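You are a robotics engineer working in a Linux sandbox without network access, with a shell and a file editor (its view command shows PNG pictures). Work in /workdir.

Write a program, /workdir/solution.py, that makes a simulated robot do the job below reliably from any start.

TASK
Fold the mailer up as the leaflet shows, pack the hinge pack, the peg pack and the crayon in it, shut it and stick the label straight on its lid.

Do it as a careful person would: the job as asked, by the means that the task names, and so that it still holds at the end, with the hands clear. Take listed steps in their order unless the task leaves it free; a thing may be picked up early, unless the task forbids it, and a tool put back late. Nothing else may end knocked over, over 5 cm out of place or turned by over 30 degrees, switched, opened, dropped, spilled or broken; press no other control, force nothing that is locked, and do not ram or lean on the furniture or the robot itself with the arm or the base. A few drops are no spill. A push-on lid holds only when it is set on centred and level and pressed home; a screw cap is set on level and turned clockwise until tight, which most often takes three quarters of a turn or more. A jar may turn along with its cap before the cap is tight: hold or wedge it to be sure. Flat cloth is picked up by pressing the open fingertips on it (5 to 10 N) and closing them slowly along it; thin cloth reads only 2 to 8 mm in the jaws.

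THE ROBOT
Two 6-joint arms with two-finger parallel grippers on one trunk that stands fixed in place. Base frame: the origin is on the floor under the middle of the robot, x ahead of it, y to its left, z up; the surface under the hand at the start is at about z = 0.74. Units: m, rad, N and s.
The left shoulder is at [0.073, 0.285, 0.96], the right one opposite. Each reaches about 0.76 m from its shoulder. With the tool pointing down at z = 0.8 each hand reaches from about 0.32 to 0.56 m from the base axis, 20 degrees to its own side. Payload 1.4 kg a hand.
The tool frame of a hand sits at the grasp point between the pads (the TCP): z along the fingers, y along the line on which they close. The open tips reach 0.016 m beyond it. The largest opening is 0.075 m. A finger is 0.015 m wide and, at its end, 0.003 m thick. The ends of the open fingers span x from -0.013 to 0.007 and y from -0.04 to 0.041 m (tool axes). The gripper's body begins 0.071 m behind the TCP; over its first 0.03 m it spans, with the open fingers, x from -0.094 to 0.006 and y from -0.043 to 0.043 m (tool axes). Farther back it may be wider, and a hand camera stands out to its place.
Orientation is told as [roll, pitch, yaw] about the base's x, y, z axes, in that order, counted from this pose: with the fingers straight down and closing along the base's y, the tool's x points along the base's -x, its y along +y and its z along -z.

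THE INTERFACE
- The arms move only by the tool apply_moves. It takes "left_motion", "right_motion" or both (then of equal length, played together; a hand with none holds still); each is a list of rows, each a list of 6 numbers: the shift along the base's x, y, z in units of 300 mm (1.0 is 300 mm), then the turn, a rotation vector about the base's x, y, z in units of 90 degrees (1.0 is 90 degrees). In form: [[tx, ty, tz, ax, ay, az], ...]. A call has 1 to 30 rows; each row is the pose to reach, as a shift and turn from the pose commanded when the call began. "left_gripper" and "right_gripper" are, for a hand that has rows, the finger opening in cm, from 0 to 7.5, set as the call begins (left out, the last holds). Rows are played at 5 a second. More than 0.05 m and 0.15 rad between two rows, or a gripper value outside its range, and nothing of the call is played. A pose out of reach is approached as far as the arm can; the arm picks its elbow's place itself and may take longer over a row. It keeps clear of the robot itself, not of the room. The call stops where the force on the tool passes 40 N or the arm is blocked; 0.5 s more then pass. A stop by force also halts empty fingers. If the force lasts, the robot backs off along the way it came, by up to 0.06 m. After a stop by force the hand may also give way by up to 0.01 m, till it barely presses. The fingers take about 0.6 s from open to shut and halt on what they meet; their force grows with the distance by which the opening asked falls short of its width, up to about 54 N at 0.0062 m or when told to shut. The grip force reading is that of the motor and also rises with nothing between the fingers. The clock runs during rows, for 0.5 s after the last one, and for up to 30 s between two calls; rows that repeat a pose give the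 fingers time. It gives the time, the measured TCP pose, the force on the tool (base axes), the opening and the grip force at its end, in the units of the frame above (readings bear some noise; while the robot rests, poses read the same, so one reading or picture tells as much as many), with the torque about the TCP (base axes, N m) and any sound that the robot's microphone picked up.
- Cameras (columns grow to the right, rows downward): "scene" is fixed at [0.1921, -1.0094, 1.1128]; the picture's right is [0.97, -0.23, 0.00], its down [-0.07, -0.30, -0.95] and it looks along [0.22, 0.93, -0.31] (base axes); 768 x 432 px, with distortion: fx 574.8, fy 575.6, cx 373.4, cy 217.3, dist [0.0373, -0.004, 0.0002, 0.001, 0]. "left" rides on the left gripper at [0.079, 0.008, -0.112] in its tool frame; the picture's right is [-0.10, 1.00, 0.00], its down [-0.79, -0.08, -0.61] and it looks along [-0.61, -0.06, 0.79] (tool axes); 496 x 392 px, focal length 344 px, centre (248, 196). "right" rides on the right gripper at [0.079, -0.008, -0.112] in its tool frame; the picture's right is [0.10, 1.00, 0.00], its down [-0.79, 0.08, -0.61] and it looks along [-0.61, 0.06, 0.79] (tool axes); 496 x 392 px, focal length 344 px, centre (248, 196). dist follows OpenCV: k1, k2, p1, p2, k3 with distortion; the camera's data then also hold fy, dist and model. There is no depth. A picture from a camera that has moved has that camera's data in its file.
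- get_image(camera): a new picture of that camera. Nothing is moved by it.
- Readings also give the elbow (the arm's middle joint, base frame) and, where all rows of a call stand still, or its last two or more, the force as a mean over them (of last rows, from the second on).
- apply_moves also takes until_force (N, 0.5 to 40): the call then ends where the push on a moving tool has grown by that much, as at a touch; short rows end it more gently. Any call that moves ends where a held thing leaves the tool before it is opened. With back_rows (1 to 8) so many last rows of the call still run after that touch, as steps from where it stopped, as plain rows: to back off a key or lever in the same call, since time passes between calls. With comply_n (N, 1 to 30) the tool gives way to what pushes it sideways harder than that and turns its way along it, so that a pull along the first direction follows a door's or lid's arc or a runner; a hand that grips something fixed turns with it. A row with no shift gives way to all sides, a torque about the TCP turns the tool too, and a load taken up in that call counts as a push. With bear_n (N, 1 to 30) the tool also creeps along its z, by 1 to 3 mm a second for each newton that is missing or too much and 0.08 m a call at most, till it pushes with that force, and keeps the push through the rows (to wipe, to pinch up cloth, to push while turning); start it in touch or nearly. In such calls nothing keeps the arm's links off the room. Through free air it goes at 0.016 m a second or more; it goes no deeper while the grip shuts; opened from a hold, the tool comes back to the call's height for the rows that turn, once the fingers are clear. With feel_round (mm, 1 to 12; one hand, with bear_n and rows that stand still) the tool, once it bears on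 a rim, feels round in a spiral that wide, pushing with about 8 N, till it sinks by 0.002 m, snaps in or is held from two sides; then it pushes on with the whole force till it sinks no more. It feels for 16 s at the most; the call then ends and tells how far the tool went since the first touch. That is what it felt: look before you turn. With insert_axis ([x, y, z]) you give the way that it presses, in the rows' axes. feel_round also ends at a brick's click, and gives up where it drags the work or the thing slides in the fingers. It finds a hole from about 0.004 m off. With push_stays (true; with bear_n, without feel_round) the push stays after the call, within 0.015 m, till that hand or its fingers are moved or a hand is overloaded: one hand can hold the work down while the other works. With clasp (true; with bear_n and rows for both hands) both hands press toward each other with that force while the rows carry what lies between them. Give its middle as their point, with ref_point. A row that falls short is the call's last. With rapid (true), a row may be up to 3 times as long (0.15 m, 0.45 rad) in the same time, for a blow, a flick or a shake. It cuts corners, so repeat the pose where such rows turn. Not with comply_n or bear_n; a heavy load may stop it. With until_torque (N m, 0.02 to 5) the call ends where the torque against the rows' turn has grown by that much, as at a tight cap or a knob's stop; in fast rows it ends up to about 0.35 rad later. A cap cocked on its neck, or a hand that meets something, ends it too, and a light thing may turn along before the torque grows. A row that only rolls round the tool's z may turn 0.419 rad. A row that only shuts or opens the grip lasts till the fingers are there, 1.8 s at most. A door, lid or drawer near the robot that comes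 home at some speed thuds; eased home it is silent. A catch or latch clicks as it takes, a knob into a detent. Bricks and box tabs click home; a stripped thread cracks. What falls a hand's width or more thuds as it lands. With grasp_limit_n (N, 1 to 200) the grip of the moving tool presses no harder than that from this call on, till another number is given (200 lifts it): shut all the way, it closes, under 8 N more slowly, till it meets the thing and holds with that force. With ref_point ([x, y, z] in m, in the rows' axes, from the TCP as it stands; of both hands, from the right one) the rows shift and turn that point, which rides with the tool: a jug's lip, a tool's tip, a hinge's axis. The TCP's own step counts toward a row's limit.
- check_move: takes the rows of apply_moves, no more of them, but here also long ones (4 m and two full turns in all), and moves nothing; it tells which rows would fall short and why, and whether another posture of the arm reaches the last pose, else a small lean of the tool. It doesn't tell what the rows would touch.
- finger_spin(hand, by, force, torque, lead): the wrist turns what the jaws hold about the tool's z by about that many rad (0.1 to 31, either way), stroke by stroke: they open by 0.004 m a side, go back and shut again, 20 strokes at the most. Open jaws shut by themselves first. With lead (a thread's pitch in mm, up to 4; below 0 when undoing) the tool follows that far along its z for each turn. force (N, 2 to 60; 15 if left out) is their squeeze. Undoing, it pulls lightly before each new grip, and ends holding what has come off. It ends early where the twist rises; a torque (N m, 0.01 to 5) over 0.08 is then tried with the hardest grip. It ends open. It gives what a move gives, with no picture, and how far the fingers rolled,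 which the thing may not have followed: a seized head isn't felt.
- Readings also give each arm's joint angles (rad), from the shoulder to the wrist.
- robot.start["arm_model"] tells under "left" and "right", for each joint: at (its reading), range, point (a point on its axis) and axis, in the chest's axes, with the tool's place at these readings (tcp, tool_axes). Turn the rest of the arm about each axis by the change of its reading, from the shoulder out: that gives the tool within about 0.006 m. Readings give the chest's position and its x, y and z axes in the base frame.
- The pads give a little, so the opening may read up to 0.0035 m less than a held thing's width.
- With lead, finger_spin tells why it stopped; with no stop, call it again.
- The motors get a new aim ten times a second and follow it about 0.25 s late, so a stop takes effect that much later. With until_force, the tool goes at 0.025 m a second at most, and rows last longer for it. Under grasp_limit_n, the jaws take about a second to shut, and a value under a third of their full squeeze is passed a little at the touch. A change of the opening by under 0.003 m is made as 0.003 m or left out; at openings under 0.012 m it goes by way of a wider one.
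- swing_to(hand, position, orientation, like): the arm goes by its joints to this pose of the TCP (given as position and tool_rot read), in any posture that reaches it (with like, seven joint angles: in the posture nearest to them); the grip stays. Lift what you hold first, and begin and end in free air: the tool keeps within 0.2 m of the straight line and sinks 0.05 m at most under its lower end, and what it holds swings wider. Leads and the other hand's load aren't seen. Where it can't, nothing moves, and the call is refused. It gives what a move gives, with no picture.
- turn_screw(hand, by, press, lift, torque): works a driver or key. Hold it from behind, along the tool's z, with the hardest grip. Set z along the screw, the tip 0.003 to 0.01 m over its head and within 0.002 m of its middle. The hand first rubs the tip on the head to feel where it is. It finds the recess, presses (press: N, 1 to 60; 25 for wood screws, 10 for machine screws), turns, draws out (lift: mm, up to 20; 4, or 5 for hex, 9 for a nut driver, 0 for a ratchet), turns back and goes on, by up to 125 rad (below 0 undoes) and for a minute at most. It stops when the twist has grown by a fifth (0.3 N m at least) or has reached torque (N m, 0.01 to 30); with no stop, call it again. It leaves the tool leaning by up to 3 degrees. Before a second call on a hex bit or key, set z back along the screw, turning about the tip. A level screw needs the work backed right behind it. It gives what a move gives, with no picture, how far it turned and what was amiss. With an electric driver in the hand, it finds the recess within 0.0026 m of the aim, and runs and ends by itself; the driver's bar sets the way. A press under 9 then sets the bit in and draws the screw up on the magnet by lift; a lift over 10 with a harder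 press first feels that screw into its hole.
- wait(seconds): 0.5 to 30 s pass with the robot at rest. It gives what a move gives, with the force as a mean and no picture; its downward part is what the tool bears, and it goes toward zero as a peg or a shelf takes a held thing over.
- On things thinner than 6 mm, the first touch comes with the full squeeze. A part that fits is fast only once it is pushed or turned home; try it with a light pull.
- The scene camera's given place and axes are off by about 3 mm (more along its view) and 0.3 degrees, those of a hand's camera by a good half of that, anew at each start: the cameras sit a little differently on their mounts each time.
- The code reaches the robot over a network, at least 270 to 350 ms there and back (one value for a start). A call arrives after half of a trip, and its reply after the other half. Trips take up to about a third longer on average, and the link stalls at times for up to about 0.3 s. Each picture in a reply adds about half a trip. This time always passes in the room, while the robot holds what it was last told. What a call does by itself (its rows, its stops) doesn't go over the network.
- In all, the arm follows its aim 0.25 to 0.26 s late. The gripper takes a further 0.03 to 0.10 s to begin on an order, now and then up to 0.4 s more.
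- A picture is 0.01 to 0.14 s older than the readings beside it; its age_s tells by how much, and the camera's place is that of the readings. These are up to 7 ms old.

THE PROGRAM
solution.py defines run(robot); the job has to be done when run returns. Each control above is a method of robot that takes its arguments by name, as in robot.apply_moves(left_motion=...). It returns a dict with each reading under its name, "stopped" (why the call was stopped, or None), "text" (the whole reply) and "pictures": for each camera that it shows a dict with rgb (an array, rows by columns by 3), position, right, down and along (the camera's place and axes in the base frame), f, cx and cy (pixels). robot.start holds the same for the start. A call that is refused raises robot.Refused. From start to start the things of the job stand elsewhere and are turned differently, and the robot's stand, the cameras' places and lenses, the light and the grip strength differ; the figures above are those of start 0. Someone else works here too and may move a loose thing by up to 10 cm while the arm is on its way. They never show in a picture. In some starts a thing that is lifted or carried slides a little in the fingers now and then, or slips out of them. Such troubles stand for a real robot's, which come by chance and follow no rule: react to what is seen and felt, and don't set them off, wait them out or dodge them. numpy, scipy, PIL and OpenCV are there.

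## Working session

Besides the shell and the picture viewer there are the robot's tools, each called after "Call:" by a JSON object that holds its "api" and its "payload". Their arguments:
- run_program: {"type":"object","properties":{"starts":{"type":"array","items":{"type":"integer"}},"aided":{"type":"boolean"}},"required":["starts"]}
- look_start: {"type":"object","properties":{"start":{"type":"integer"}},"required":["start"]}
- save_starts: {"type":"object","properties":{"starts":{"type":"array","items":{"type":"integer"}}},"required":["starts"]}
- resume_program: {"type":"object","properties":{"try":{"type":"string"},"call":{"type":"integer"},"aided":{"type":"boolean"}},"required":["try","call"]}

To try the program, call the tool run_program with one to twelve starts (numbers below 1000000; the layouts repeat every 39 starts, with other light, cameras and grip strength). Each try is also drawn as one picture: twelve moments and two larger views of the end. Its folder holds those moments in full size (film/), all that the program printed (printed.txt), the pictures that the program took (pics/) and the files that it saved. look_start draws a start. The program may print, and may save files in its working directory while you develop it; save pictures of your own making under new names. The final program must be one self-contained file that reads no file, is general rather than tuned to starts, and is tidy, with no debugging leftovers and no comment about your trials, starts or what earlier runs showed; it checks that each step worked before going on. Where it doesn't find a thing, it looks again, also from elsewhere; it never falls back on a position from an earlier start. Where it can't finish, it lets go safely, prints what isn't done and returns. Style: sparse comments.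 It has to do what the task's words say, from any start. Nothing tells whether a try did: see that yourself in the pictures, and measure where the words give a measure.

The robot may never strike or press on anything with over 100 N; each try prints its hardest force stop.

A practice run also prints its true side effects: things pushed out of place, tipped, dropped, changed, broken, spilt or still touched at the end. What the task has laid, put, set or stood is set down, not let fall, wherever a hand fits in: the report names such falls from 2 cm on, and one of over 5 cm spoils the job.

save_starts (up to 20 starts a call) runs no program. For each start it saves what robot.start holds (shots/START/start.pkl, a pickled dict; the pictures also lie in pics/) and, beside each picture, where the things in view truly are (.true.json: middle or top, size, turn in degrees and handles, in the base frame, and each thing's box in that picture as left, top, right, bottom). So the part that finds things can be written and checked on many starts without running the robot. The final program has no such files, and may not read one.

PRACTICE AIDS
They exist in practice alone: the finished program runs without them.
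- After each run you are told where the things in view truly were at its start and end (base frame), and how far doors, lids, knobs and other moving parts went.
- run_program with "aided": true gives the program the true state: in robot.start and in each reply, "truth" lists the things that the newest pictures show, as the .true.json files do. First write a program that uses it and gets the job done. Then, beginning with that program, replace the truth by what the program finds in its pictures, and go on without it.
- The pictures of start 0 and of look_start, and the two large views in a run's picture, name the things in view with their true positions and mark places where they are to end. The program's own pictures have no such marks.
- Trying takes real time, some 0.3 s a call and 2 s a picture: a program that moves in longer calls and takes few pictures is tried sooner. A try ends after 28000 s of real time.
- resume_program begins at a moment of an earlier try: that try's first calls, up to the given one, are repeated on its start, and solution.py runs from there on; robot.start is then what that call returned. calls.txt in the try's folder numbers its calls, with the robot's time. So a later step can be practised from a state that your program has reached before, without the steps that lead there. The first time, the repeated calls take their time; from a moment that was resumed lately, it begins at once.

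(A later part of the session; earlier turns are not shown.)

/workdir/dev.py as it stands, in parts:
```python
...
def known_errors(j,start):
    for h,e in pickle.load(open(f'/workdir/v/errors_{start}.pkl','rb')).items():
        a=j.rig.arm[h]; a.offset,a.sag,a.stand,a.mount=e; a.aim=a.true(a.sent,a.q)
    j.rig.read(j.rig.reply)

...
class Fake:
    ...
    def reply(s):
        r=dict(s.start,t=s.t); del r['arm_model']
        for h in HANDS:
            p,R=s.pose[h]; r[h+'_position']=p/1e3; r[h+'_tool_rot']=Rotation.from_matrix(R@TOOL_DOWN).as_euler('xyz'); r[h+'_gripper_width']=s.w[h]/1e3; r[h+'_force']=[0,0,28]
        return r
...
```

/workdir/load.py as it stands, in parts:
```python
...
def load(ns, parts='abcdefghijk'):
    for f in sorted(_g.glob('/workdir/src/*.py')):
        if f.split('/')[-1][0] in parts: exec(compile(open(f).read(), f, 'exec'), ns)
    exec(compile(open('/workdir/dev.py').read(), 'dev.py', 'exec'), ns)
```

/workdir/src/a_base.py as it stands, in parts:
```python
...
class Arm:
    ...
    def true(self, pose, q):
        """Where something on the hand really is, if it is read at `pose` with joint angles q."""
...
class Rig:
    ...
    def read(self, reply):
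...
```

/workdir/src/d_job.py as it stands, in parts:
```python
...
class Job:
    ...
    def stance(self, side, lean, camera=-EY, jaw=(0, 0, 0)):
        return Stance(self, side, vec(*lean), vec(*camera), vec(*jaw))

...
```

```bash
cd /workdir && grep -A400 '== placed' runs/053_start12/log.txt | grep -v ' img ' | cut -c1-135 | sed -n '1,22p'; echo ...; grep -B1 -A14 -m1 -E 'choice -?[0-9]+ ' <(grep -A400 'MEASURE beR' runs/053_start12/log.txt | grep -v ' img ')| cut -c1-150; grep MEAS runs/053_start12/log.txt
```

```text
== placed at call 54, real 268s
   way (-1, array([94.9, 78. ,  0. ]), array([1., 0., 0.]), 0.25)
55 over t153 L(-120,79,63) d(-0,1,1) F(1,0,1) g69  M409,25,-90 
56 land t155 L(-120,79,6) d(-0,1,3) F(-0,-0,-0) g69  M409,25,-90 
57 level t158 L(-120,71,-6) d(36,75,67) F(-0,-0,27) g69  M409,25,-90 
   level -1.0 16.9876395796016
58 squeeze t164 L(-118,71,-6) d(38,75,68) F(0,-1,25) g56  M410,29,-90 
59 roll t168 L(-110,76,11) d(-1,43,97) F(1,-0,28) g50  M409,29,-90 beL=42
60 off t172 L(-131,77,45) d(-1,-1,-3) F(1,2,-1) g69  M409,29,-90 beL=18
61 look t175 L(-195,-69,169) d(0,1,-1) F(-0,0,0) g0 R(195,-68,171) d(-0,2,1) F(-1,-0,-1) g0  M409,29,-90 beL=18
   LOOK err [ 0.  -0.   0.3] moved [0.  4.  0.3] 
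   choice 0 10
65 over t180 R(24,9,81) d(2,-1,1) F(0,-1,0) g0  M409,29,-90 beL=18
66 hold t183 R(25,8,0) d(-64,55,88) F(2,1,26) g0  M409,29,-90 beL=18
   choice 0.15 10
67 over t186 L(-135,79,60) d(0,1,2) F(0,1,1) g40  M409,29,-90 beL=18
68 land t187 L(-135,79,8) d(0,1,5) F(-1,-1,4) g40  M409,29,-90 beL=18
69 fold t194 L(-37,76,20) d(0,2,6) F(-0,-1,1) g40  M409,29,-90 beL=160
70 off t196 L(-88,78,68) d(-1,0,-3) F(1,1,0) g40  M409,29,-90 beL=86
71 off t198 R(24,6,78) d(-1,-2,-2) F(-0,2,-1) g0  M409,29,-90 beL=86
72 look t200 L(-193,-69,170) d(2,1,-0) F(1,0,1) g0 R(193,-70,168) d(-2,0,-2) F(-0,1,1) g0  M409,29,-90 beL=86
   LOOK err [0.  0.6 0.5] moved [0.  0.6 0.3] 
...
   LOOK err [-0.3 -1.3  0.3] moved [2.7 0.6 0. ] 
   choice 0 10
119 over t313 L(112,57,48) d(134,47,-32) F(-1,0,-1) g0  left hand out of reach, approached as far as the arm can: row 1 (row 1: the arm can't take tha
120 hold t317 L(-28,1,-1) d(47,41,73) F(0,-1,18) g0  M409,37,-90 beL=86 beR=6
   choice 0.15 10
121 over t320 R(138,80,60) d(2,2,2) F(0,-0,2) g40  M409,37,-90 beL=86 beR=6
122 land t321 R(136,81,13) d(1,3,10) F(1,2,6) g40  M409,37,-90 beL=86 beR=6
123 fold t328 R(37,77,26) d(-1,3,8) F(-0,1,1) g40  M409,37,-90 beL=86 beR=157
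124 off t330 R(88,78,68) d(0,-0,-3) F(-1,2,-0) g40  M409,37,-90 beL=86 beR=85
125 off t332 L(-21,6,98) d(7,5,18) F(0,-0,-1) g0  M409,37,-90 beL=86 beR=84
126 look t334 L(-184,-63,190) d(11,7,20) F(-0,2,1) g0 R(193,-68,169) d(-2,2,-1) F(-1,-1,0) g0  M409,37,-90 beL=86 beR=84
   LOOK err [-1.3  1.8  0. ] moved [-1.   3.  -0.3] 
   MEASURE beR 84 true 84 
   choice 0 10
130 over t341 R(12,-3,81) d(2,-1,1) F(1,-1,-0) g0  M409,37,-90 beL=86 beR=84
131 hold t344 R(15,-7,-0) d(-72,70,80) F(2,-0,25) g0  M409,37,-90 beL=86 beR=84
   MEASURE beL 86 true 86 
   MEASURE beR 11 true 11 
   MEASURE beR 84 true 84 
   MEASURE B 10 true 10 
   MEASURE B -2 true 12 !!!
   MEASURE B 11 true 12 
   MEASURE B 13 true 13 
   MEASURE B 14 true 14 
```

```bash
cd /workdir && grep -v ' img ' runs/053_start12/log.txt | awk '/MEASURE beL/{f=1} f' | cut -c1-175 | sed -n '2,12p;19,36p'; python - <<'E'
import pickle
f=open('/workdir/runs/053_start12/rec.pkl','rb')
while 1:
    try: d=pickle.load(f)
    except EOFError: break
    for k,v in d['r'].items():
        if 'reach' in k: print(d['n'],k,v,[round(x,2) for x in d['r']['left_joint angles']])
E
grep -c 'out of reach' runs/053_*/log.txt
```

```text
   way (1, array([94.9, 78. ,  0. ]), array([1., 0., 0.]), 0.55)
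76 over t205 R(121,79,65) d(2,1,3) F(0,2,1) g70  M409,29,-90 beL?=86
77 land t207 R(119,80,8) d(-0,2,6) F(-1,1,2) g70  M410,29,-90 beL?=86
78 level t211 R(122,71,-6) d(-61,109,80) F(4,-3,29) g69  M410,29,-90 beL?=86
   level -1.0 33.77047278593554
79 level t213 R(124,71,-6) d(-60,112,81) F(0,-4,30) g69  M410,29,-90 beL?=86
   level -2.2693194847096816 -1.3263605209369536
80 level t214 R(122,71,-6) d(-60,109,80) F(3,-4,30) g69  M410,29,-90 beL?=86
   level -1.0317223046427562 23.986886281922967
81 squeeze t220 R(120,72,-6) d(-63,110,80) F(1,-3,28) g57  M410,27,-90 beL?=86
82 roll t222 R(110,85,10) d(-12,69,104) F(-0,0,0) g53 stopped in row 5 (right hand): the arm was blocked (hand on something outside); the comman M411,29,-89 beL?=86
90 over t239 L(-22,10,84) d(-0,0,4) F(-0,0,0) g0  M407,31,-90 beL=86
91 hold t242 L(-25,5,-3) d(50,46,70) F(-1,0,23) g0  M407,31,-90 beL=86
   choice 0.15 10
92 over t245 R(137,67,46) d(1,-11,-12) F(-0,-1,0) g40  M407,31,-90 beL=86
93 land t246 R(135,67,12) d(-0,-11,9) F(3,-3,9) g40  M407,31,-90 beL=86
94 fold t253 R(111,70,6) d(73,-4,-10) F(12,-1,6) g41  M407,34,-90 beL=86 beR=2
95 off t255 R(93,61,52) d(6,-17,-19) F(-0,1,-1) g40  M407,34,-90 beL=86 beR=11
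96 off t257 L(-25,4,76) d(0,-1,-1) F(-1,-0,-0) g0  M407,34,-90 beL=86 beR=11
97 look t259 L(-193,-70,170) d(2,0,-0) F(-0,1,-0) g0 R(196,-80,154) d(1,-10,-16) F(0,1,-0) g0  M407,34,-90 beL=86 beR=11
   LOOK err [-1.   1.1  0.3] moved [0.  3.  0.4] 
   MEASURE beR 11 true 11 
   way (-1, array([-94.9,  78. ,   0. ]), array([-1., -0., -0.]), 0.4)
101 aside t264 R(368,-114,155) d(2,-10,-15) F(0,2,-0) g0  M407,34,-90 beL=86 beR?=11
102 over t267 L(110,74,106) d(-9,-4,44) F(0,1,-0) g69  left hand out of reach, approached as far as the arm can: row 9 (row 9: the arm can't take that pose from this posture; 
103 land t269 L(118,76,7) d(-2,-2,5) F(-0,1,4) g69  M407,34,-90 beL?=86
104 level t274 L(117,74,9) d(62,75,132) F(-5,-4,0) g69 stopped in row 17 (left hand): the arm was blocked (hand on something outside); the comman M408,34,-90 beL?=86 beR=2
105  t278 L(117,74,9) d(62,75,132) F(-4,-3,0) g69 R(367,-106,167) d(1,-2,-3) F(0,-0,-0) g0 stopped in row 17 (left hand): the arm was blocked (hand on something outside); the 
106  t282 L(116,73,10) d(61,74,133) F(-3,-3,1) g69 R(366,-106,167) d(0,-2,-3) F(0,-0,1) g0 stopped in row 17 (left hand): the arm was blocked (hand on something outside); the 
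102 left hand out of reach, approached as far as the arm can row 9 (row 9: the arm can't take that pose from this posture; short by 0.011 m and 0.017 rad) [0.77, 1.25, 0.0, 0.3, 1.25, 1.83, 0.73]
115 left hand out of reach, approached as far as the arm can row 1 (row 1: the arm can't take that pose from this posture; short by 0.011 m and 0.0 rad) [0.79, 1.36, 0.0, 0.32, 1.18, 1.83, 0.78]
119 left hand out of reach, approached as far as the arm can row 1 (row 1: the arm can't take that pose from this posture; short by 0.012 m and 0.0 rad) [0.79, 1.38, 0.0, 0.26, 1.26, 1.83, 0.78]
runs/053_start12/log.txt:3
runs/053_start22/log.txt:0
runs/053_start25/log.txt:1
runs/053_start33/log.txt:3
runs/053_start6/log.txt:0
```

```bash
cd /workdir && grep -v ' img ' runs/053_start25/log.txt | awk '/== placed/{f=1} f' | grep -E 'way|roll|MEAS|==|stopped|reach|stroke' | sed -E 's/stopped in row ([0-9]+) \(([a-z]+) hand\): /STOP\1 /' | cut -c1-160 | head -24;  grep -v ' img ' runs/053_start25/log.txt | awk '/== B/{f=1} f' | sed -E 's/stopped in row ([0-9]+) \(([a-z]+) hand\): /STOP\1 /; s/ be[LR]\??=8[0-9]//g' | cut -c1-150 | head -24
```

```text
== placed at call 95, real 467s
   way (-1, array([94.9, 78. ,  0. ]), array([1., 0., 0.]), 0.55)
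101 roll t292 L(-111,85,8) d(17,81,98) F(1,2,-1) g52 STOP4 the arm was blocked (hand on something outside); the command M390,-20,-95 
102  t296 L(-111,85,9) d(17,80,98) F(-0,1,0) g49 R(113,-38,191) d(-1,-0,1) F(-0,0,0) g0 STOP12 the arm was blocked (hand on something outside); the comman M391,
103  t299 L(-110,87,10) d(18,82,100) F(0,-1,1) g49 R(113,-38,191) d(-0,-0,0) F(-0,0,-0) g0 STOP12 the arm was blocked (hand on something outside); the comman M3
   MEASURE beL 90 true 94 
   way (1, array([94.9, 78. ,  0. ]), array([1., 0., 0.]), 0.4)
124 roll t350 R(112,76,17) d(-2,48,99) F(-3,1,29) g48  M390,-22,-95 beR=17 beL?=94
   MEASURE beR 88 true 86 
   MEASURE B 21 true 21 
   MEASURE B 33 true 33 
   MEASURE B 40 true 40 
== A at call 179, real 805s
== B at call 179, real 807s
   way (1, array([ 45. , -54.1,   0. ]), array([-0., -1., -0.]), 0.25)
184 roll t498 R(49,-77,20) d(-11,-3,76) F(-1,1,28) g58  M380,-16,-89 beR=86 F=37 B=40 beL?=88
191 hold t513 L(-41,-9,10) d(77,75,83) F(0,0,1) g0 STOP12 the force on the tool passed its limit at 45 N (the reading M381,-17,-89 beR=86 F=16 B=39 beL=88
192  t516 L(-43,-5,8) d(75,79,81) F(1,0,-0) g0 R(194,-69,168) d(-0,1,-2) F(-0,1,0) g0 STOP7 the force on the tool passed its limit at 42 N (the readings M382,-1
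196 fold t525 R(56,-97,11) d(-9,-114,-15) F(2,1,6) g50 STOP3 the force on the tool passed its limit at 42 N (the readings M382,-18,-89 beR?=86 F=16 B=39 beL=88
197  t532 L(-39,2,10) d(80,86,83) F(1,0,2) g0 R(58,-57,48) d(13,-59,-41) F(0,-0,-0) g50 STOP30 the force on the tool passed its limit at 40 N (the reading M393,
198  t537 L(-40,5,10) d(78,89,83) F(-0,0,1) g0 R(42,18,94) d(-22,2,67) F(-1,1,0) g50 STOP19 the arm was blocked (hand on something outside); the comman M397,-20
   MEASURE F 32 true 33 
207 hold t570 L(-49,-5,8) d(84,78,86) F(-0,-0,0) g0 STOP12 the force on the tool passed its limit at 44 N (the reading M399,-22,-82 beR=86 F=33 B=38 beL=88
208  t572 L(-48,-2,9) d(85,81,87) F(1,0,1) g0 R(179,-109,171) d(-1,-0,1) F(-0,-0,0) g0 STOP7 the force on the tool passed its limit at 44 N (the readings M399,-
== B at call 179, real 807s
   way (1, array([ 45. , -54.1,   0. ]), array([-0., -1., -0.]), 0.25)
180 over t483 R(48,-82,64) d(3,1,1) F(0,-0,-0) g75  M381,-15,-89 B=40
181 land t485 R(46,-81,6) d(1,2,3) F(1,-0,1) g75  M381,-15,-89 B=40
182 level t488 R(54,-86,-1) d(-41,59,43) F(0,-2,29) g75  M381,-15,-89 B=40
   level -1.0 24.831471196875338
183 squeeze t493 R(54,-84,-1) d(-41,60,43) F(1,-1,30) g68  M380,-16,-89 B=40
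184 roll t498 R(49,-77,20) d(-11,-3,76) F(-1,1,28) g58  M380,-16,-89 F=37 B=40
185 off t500 R(45,-92,46) d(0,1,-2) F(-2,2,0) g75  M380,-16,-89 F=16 B=40
186 look t504 L(-201,-81,157) d(-6,-11,-13) F(0,0,-0) g0 R(195,-70,168) d(0,0,-2) F(-1,1,-1) g0  M380,-16,-89 F?=16 B?=40
   LOOK err [ 0.2 -1.4  0.1] moved [-0.6 -0.6  0. ] 
   choice 0 10
190 over t510 L(-50,-13,72) d(-6,-11,-8) F(-1,0,1) g0  M380,-16,-89 F=16 B=40
191 hold t513 L(-41,-9,10) d(77,75,83) F(0,0,1) g0 STOP12 the force on the tool passed its limit at 45 N (the reading M381,-17,-89 F=16 B=39
192  t516 L(-43,-5,8) d(75,79,81) F(1,0,-0) g0 R(194,-69,168) d(-0,1,-2) F(-0,1,0) g0 STOP7 the force on the tool passed its limit at 42 N (the readin
193  t518 L(-51,-11,-2) d(67,73,71) F(-6,-2,38) g0 R(195,-70,169) d(0,-0,-1) F(-0,0,-0) g0  M382,-18,-89 F=16 B=39
   choice 0.5 10
194 over t522 R(55,-97,59) d(0,0,3) F(-0,-0,2) g50  M382,-18,-89 F=16 B=39
195 land t524 R(55,-96,11) d(-0,1,10) F(7,-4,21) g50  M382,-18,-89 F=16 B=39
196 fold t525 R(56,-97,11) d(-9,-114,-15) F(2,1,6) g50 STOP3 the force on the tool passed its limit at 42 N (the readings M382,-18,-89 F=16 B=39
197  t532 L(-39,2,10) d(80,86,83) F(1,0,2) g0 R(58,-57,48) d(13,-59,-41) F(0,-0,-0) g50 STOP30 the force on the tool passed its limit at 40 N (the rea
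198  t537 L(-40,5,10) d(78,89,83) F(-0,0,1) g0 R(42,18,94) d(-22,2,67) F(-1,1,0) g50 STOP19 the arm was blocked (hand on something outside); the comma
199  t553  M397,-20,-82 F=33 B=38
200 off t554 R(53,-40,82) d(-2,2,1) F(-0,2,-0) g50  M397,-20,-82 F=33 B=38
```

```bash
cd /workdir && cat > /tmp/p.py <<'E'
import sys,pickle,glob,cv2,numpy as np
# p.py cols scale run:call ...
ims=[]
for a in sys.argv[3:]:
    run,ns=a.split(':')
    for n in ns.split(','):
        for f in glob.glob(f'/workdir/runs/{run}/p{int(n):03d}_*.pkl'):
            im=np.ascontiguousarray(pickle.load(open(f,'rb'))['pic']['rgb'][...,::-1])
            if im.shape[1]>600: im=np.ascontiguousarray(im[30:422,150:646])
            cv2.putText(im,a.split(':')[0][-7:]+' '+n,(3,16),0,.55,(0,255,255),2); ims.append(cv2.resize(im,None,fx=float(sys.argv[2]),fy=float(sys.argv[2]),interpolation=cv2.INTER_AREA))
c=int(sys.argv[1])
while len(ims)%c: ims.append(ims[0]*0)
cv2.imwrite('/workdir/v/m.png',np.vstack([np.hstack(ims[i:i+c]) for i in range(0,len(ims),c)]))
E
cp /tmp/p.py pp.py; python pp.py 3 .8 053_start22:29,38 053_start25:187,188,189 053_start33:186
```

```text
(no output)
```

View /workdir/v/m.png

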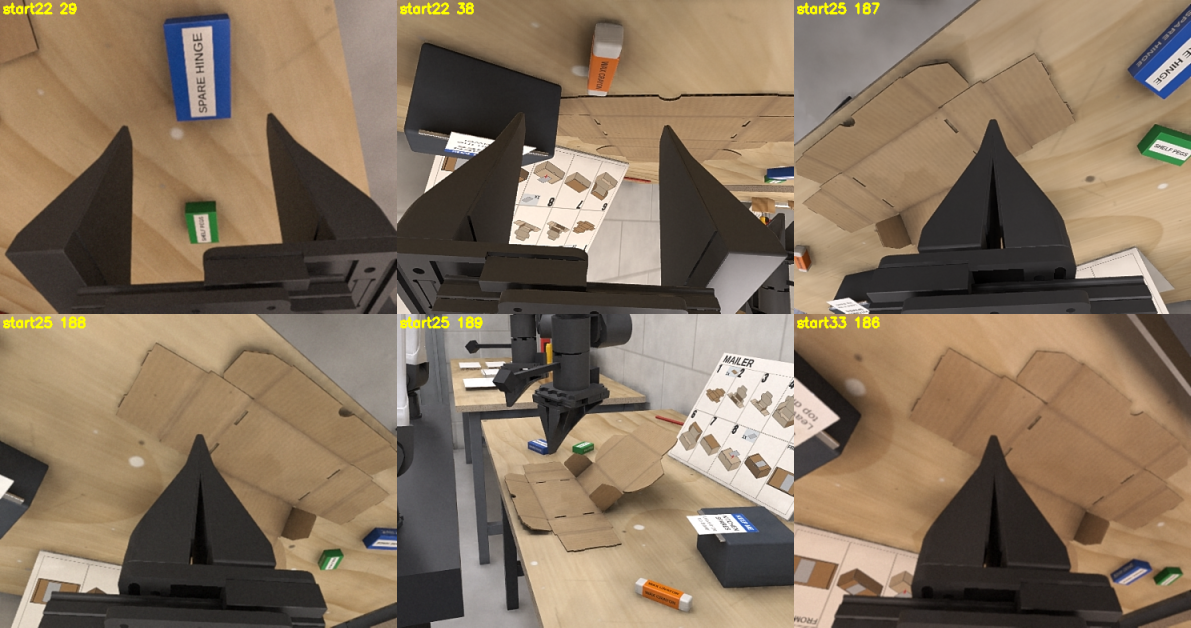

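```bash
cd /workdir && cp exp.py v/exp_main.py && cat > exp.py <<'E'
class Exp(Shutting): pass
def script(j):
    r=j.rig.robot; known_errors(j,25); A=j.rig.arm['right']; j.spot=vec(400,-25,-102)
    S=j.stance(1,(.5,0,1))
    def sync(tag):
        p=j.rig.reply; t=p['t']
        try: q=r.swing_to(hand='right',position=list(p['right_position']),orientation=list(p['right_tool_rot']),like=list(p['right_joint angles']))
        except r.Refused as e: r.log('refused',e); return
        s=A.reading; j.rig.read(q); A.sent=s; A.aim=A.true(s,A.q); r.log('  sync',tag,round(q['t']-t,1),A.reading[0]-s[0],A.force,q['text'][:200].replace('\n','|'))
    def free():
        for z in(90,130,90): j.run(S,S(20,10,z),'free',rest=2)
    free(); sync('air'); free()
    j.run(S,[S(20,10,10),S(20,10,3,-28*EZ)],'press',step=20); sync('loaded'); free()
    p,R=S(20,10,3,-28*EZ)
    j.run(S,[S(20,10,10),(p,R),(p+vec(30,0,-60),R)],'hard',step=30,retries=0); r.log(j.rig.reply['stopped']); sync('stop'); free()
    j.run(S,[S(20,400,90)],'far',step=30,retries=0); sync('far'); free()
    j.run(S,[S(20,400,90)],'far',step=30,retries=0); free()
E
```

```text
(no output)
```

Call:
{"api": "run_program", "payload": {"starts": [25]}}

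```text
start 25: the program ran to its end; ended at 45 s after 26 calls; force stops 1, the hardest at 48 N; side effects: none; picture: runs/054_start25/film.png
truly, at the start (base frame, m): mailer middle [0.401, -0.025, 0.741], turned -102.0 degrees; hinge pack middle [0.4, 0.317, 0.75], turned -66.0 degrees; mailer inside top [0.405, -0.026, 0.743], turned -102.0 degrees; peg pack middle [0.509, 0.283, 0.749], turned 38.0 degrees; crayon middle [0.332, -0.349, 0.749], turned -53.0 degrees; label middle [0.552, -0.335, 0.815], turned -100.0 degrees; mailer right wall top middle [0.368, -0.182, 0.741], turned to 0.0 degrees (shut 90.0, open 0.0); mailer right inner wall middle [0.361, -0.213, 0.741], turned to 0.0 degrees (shut 90.0, open 0.0); mailer left front ear middle [0.346, 0.108, 0.741], turned to -0.0 degrees (shut 90.0, open 0.0); mailer right outer wall middle [0.375, -0.15, 0.741], turned to -0.0 degrees (shut 90.0, open 0.0); mailer right back ear middle [0.456, -0.158, 0.741], turned to 0.0 degrees (shut 90.0, open 0.0); mailer right front ear middle [0.297, -0.124, 0.741], turned to -0.0 degrees (shut 90.0, open 0.0); mailer left outer wall middle [0.428, 0.099, 0.741], turned to -0.0 degrees (shut 90.0, open 0.0); mailer left wall top middle [0.435, 0.131, 0.741], turned to 0.0 degrees (shut 90.0, open 0.0); mailer front wall middle [0.32, -0.008, 0.741], turned to 0.0 degrees (shut 90.0, open 0.0); mailer left inner wall middle [0.441, 0.162, 0.741], turned to 0.0 degrees (shut 90.0, open 0.0)
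truly, at the end (base frame, m): mailer middle [0.401, -0.024, 0.741], turned -102.0 degrees; hinge pack middle [0.4, 0.317, 0.75], turned -66.0 degrees; mailer inside top [0.405, -0.025, 0.743], turned -102.0 degrees; peg pack middle [0.509, 0.283, 0.749], turned 38.0 degrees; crayon middle [0.332, -0.349, 0.749], turned -53.0 degrees; label middle [0.552, -0.335, 0.815], turned -100.0 degrees; mailer back wall middle [0.482, -0.041, 0.741], turned to -0.0 degrees (shut 90.0, open 0.0); mailer right outer wall middle [0.374, -0.149, 0.742], turned to 0.0 degrees (shut 90.0, open 0.0); mailer front wall middle [0.32, -0.006, 0.742], turned to 0.0 degrees (shut 90.0, open 0.0); mailer right back ear middle [0.456, -0.157, 0.742], turned to 0.0 degrees (shut 90.0, open 0.0); mailer right wall top middle [0.367, -0.18, 0.742], turned to -0.0 degrees (shut 90.0, open 0.0); mailer right front ear middle [0.296, -0.123, 0.742], turned to 0.0 degrees (shut 90.0, open 0.0); mailer lid middle [0.562, -0.059, 0.742], turned to 0.0 degrees (shut 90.0, open 0.0); mailer left outer wall middle [0.428, 0.101, 0.742], turned to 0.0 degrees (shut 90.0, open 0.0); mailer left back ear middle [0.506, 0.075, 0.742], turned to 0.0 degrees (shut 90.0, open 0.0); mailer right inner wall middle [0.361, -0.211, 0.742], turned to -0.0 degrees (shut 90.0, open 0.0)
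truly, parts that move: mailer right wall top turns from 90 (shut) to 0 (open) degrees: 0 at the start, 0 to 0 on the way, -0 at the end; mailer right inner wall turns from 90 (shut) to 0 (open) degrees: 0 at the start, 0 to 0 on the way, -0 at the end; mailer left front ear turns from 90 (shut) to 0 (open) degrees: -0 at the start, -0 to -0 on the way, 0 at the end; mailer right outer wall turns from 90 (shut) to 0 (open) degrees: -0 at the start, -0 to -0 on the way, 0 at the end; mailer right back ear turns from 90 (shut) to 0 (open) degrees: 0 at the start, 0 to 0 on the way, 0 at the end; mailer right front ear turns from 90 (shut) to 0 (open) degrees: -0 at the start, -0 to -0 on the way, 0 at the end; mailer left outer wall turns from 90 (shut) to 0 (open) degrees: -0 at the start, -0 to -0 on the way, 0 at the end; mailer left wall top turns from 90 (shut) to 0 (open) degrees: 0 at the start, 0 to 0 on the way, 0 at the end
```

```bash
cd /workdir && cut -c1-260 runs/054_start25/log.txt
```

```text
1 free t2 R(21,11,92) d(1,1,2) F(-1,1,0) g75  
2 free t4 R(22,10,125) d(2,0,-5) F(0,1,-1) g75  
3 free t5 R(21,11,91) d(1,1,1) F(-0,0,0) g75  
4  t6  
  sync air 1.1 [ 0.3 -0.3  0.1] [ 0.5 -0.3  0.3] t: 6.3|left_position: [0.3132, 0.1211, 0.9551]|left_tool_rot: [0.005, -0.005, 0.002]|left_force: [0.8, 1.2, -0.2]|left_wrist_torque: [0.0, 0.03, -0.01]|left_gripper_width: 0.0749|left_grasp_force: 0.1
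5 free t8 R(21,11,91) d(1,1,1) F(-0,-0,0) g75  
6 free t9 R(22,10,126) d(2,0,-4) F(-0,-0,-1) g75  
7 free t11 R(20,12,91) d(0,2,1) F(-0,0,0) g75  
8 press t14 R(27,8,12) d(-68,52,90) F(4,-1,38) g74  
9  t15  
  sync loaded 1.5 [6.8 5.2 9.9] [ 0.2 -0.2  1. ] t: 15.4|left_position: [0.3132, 0.1211, 0.9551]|left_tool_rot: [0.005, -0.005, 0.002]|left_force: [0.1, -0.1, 0.2]|left_wrist_torque: [0.0, 0.02, 0.0]|left_gripper_width: 0.0749|left_grasp_force: 0.1|
10 free t17 R(21,9,86) d(1,-1,-4) F(0,-0,0) g75  
11 free t19 R(20,10,126) d(0,-0,-4) F(-0,-0,-0) g75  
12 free t20 R(20,11,92) d(0,1,2) F(-0,1,1) g75  
13 hard t23 R(22,4,22) d(-68,18,160) F(-0,0,5) g75 stopped in row 10 (right hand): the force on the tool passed its limit at 48 N (the readin 
stopped in row 10 (right hand): the force on the tool passed its limit at 48 N (the readings are from after the stop); the commanded pose is now the measured one
14  t24  
  sync stop 1.1 [ 0.4 -0.4  1. ] [ 1.8 -0.4  1.3] t: 24.2|left_position: [0.3132, 0.1211, 0.9551]|left_tool_rot: [0.005, -0.005, 0.002]|left_force: [-0.5, -0.5, 0.2]|left_wrist_torque: [0.01, 0.01, 0.0]|left_gripper_width: 0.0749|left_grasp_force: 0.
15 free t26 R(20,11,86) d(0,1,-4) F(-0,0,-1) g75  
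16 free t27 R(20,11,127) d(0,1,-3) F(-0,0,0) g75  
17 free t29 R(20,11,92) d(-0,1,2) F(1,-0,1) g75  
18 far t31 R(21,153,86) d(1,-247,-4) F(-0,0,1) g75  right hand out of reach, approached as far as the arm can: row 5 (row 5: the arm can't take that pose from this posture; short by 0.004 m and 0.0 rad) 
19  t32  
  sync far 1.2 [ -8.8  -2.  -13.2] [ 1.9  0.9 -1.2] t: 32.1|left_position: [0.3132, 0.1211, 0.9551]|left_tool_rot: [0.005, -0.005, 0.002]|left_force: [-0.8, 0.5, -0.4]|left_wrist_torque: [0.0, 0.0, 0.01]|left_gripper_width: 0.0749|left_grasp_force: 0.1
20 free t34 R(19,11,96) d(-1,1,6) F(1,-2,0) g75  
21 free t36 R(24,5,120) d(4,-5,-10) F(1,-0,0) g75  
22 free t37 R(19,11,92) d(-1,1,2) F(0,0,-0) g75  
23 far t39 R(21,152,85) d(1,-248,-5) F(0,-2,1) g75  right hand out of reach, approached as far as the arm can: row 5 (row 5: the arm can't take that pose from this posture; short by 0.004 m and 0.0 rad) 
24 free t42 R(18,15,100) d(-2,5,10) F(2,-3,-0) g75  
25 free t43 R(20,12,130) d(-0,2,-0) F(1,-1,-1) g75  
26 free t44 R(19,15,97) d(-1,5,7) F(0,0,-0) g75  
```

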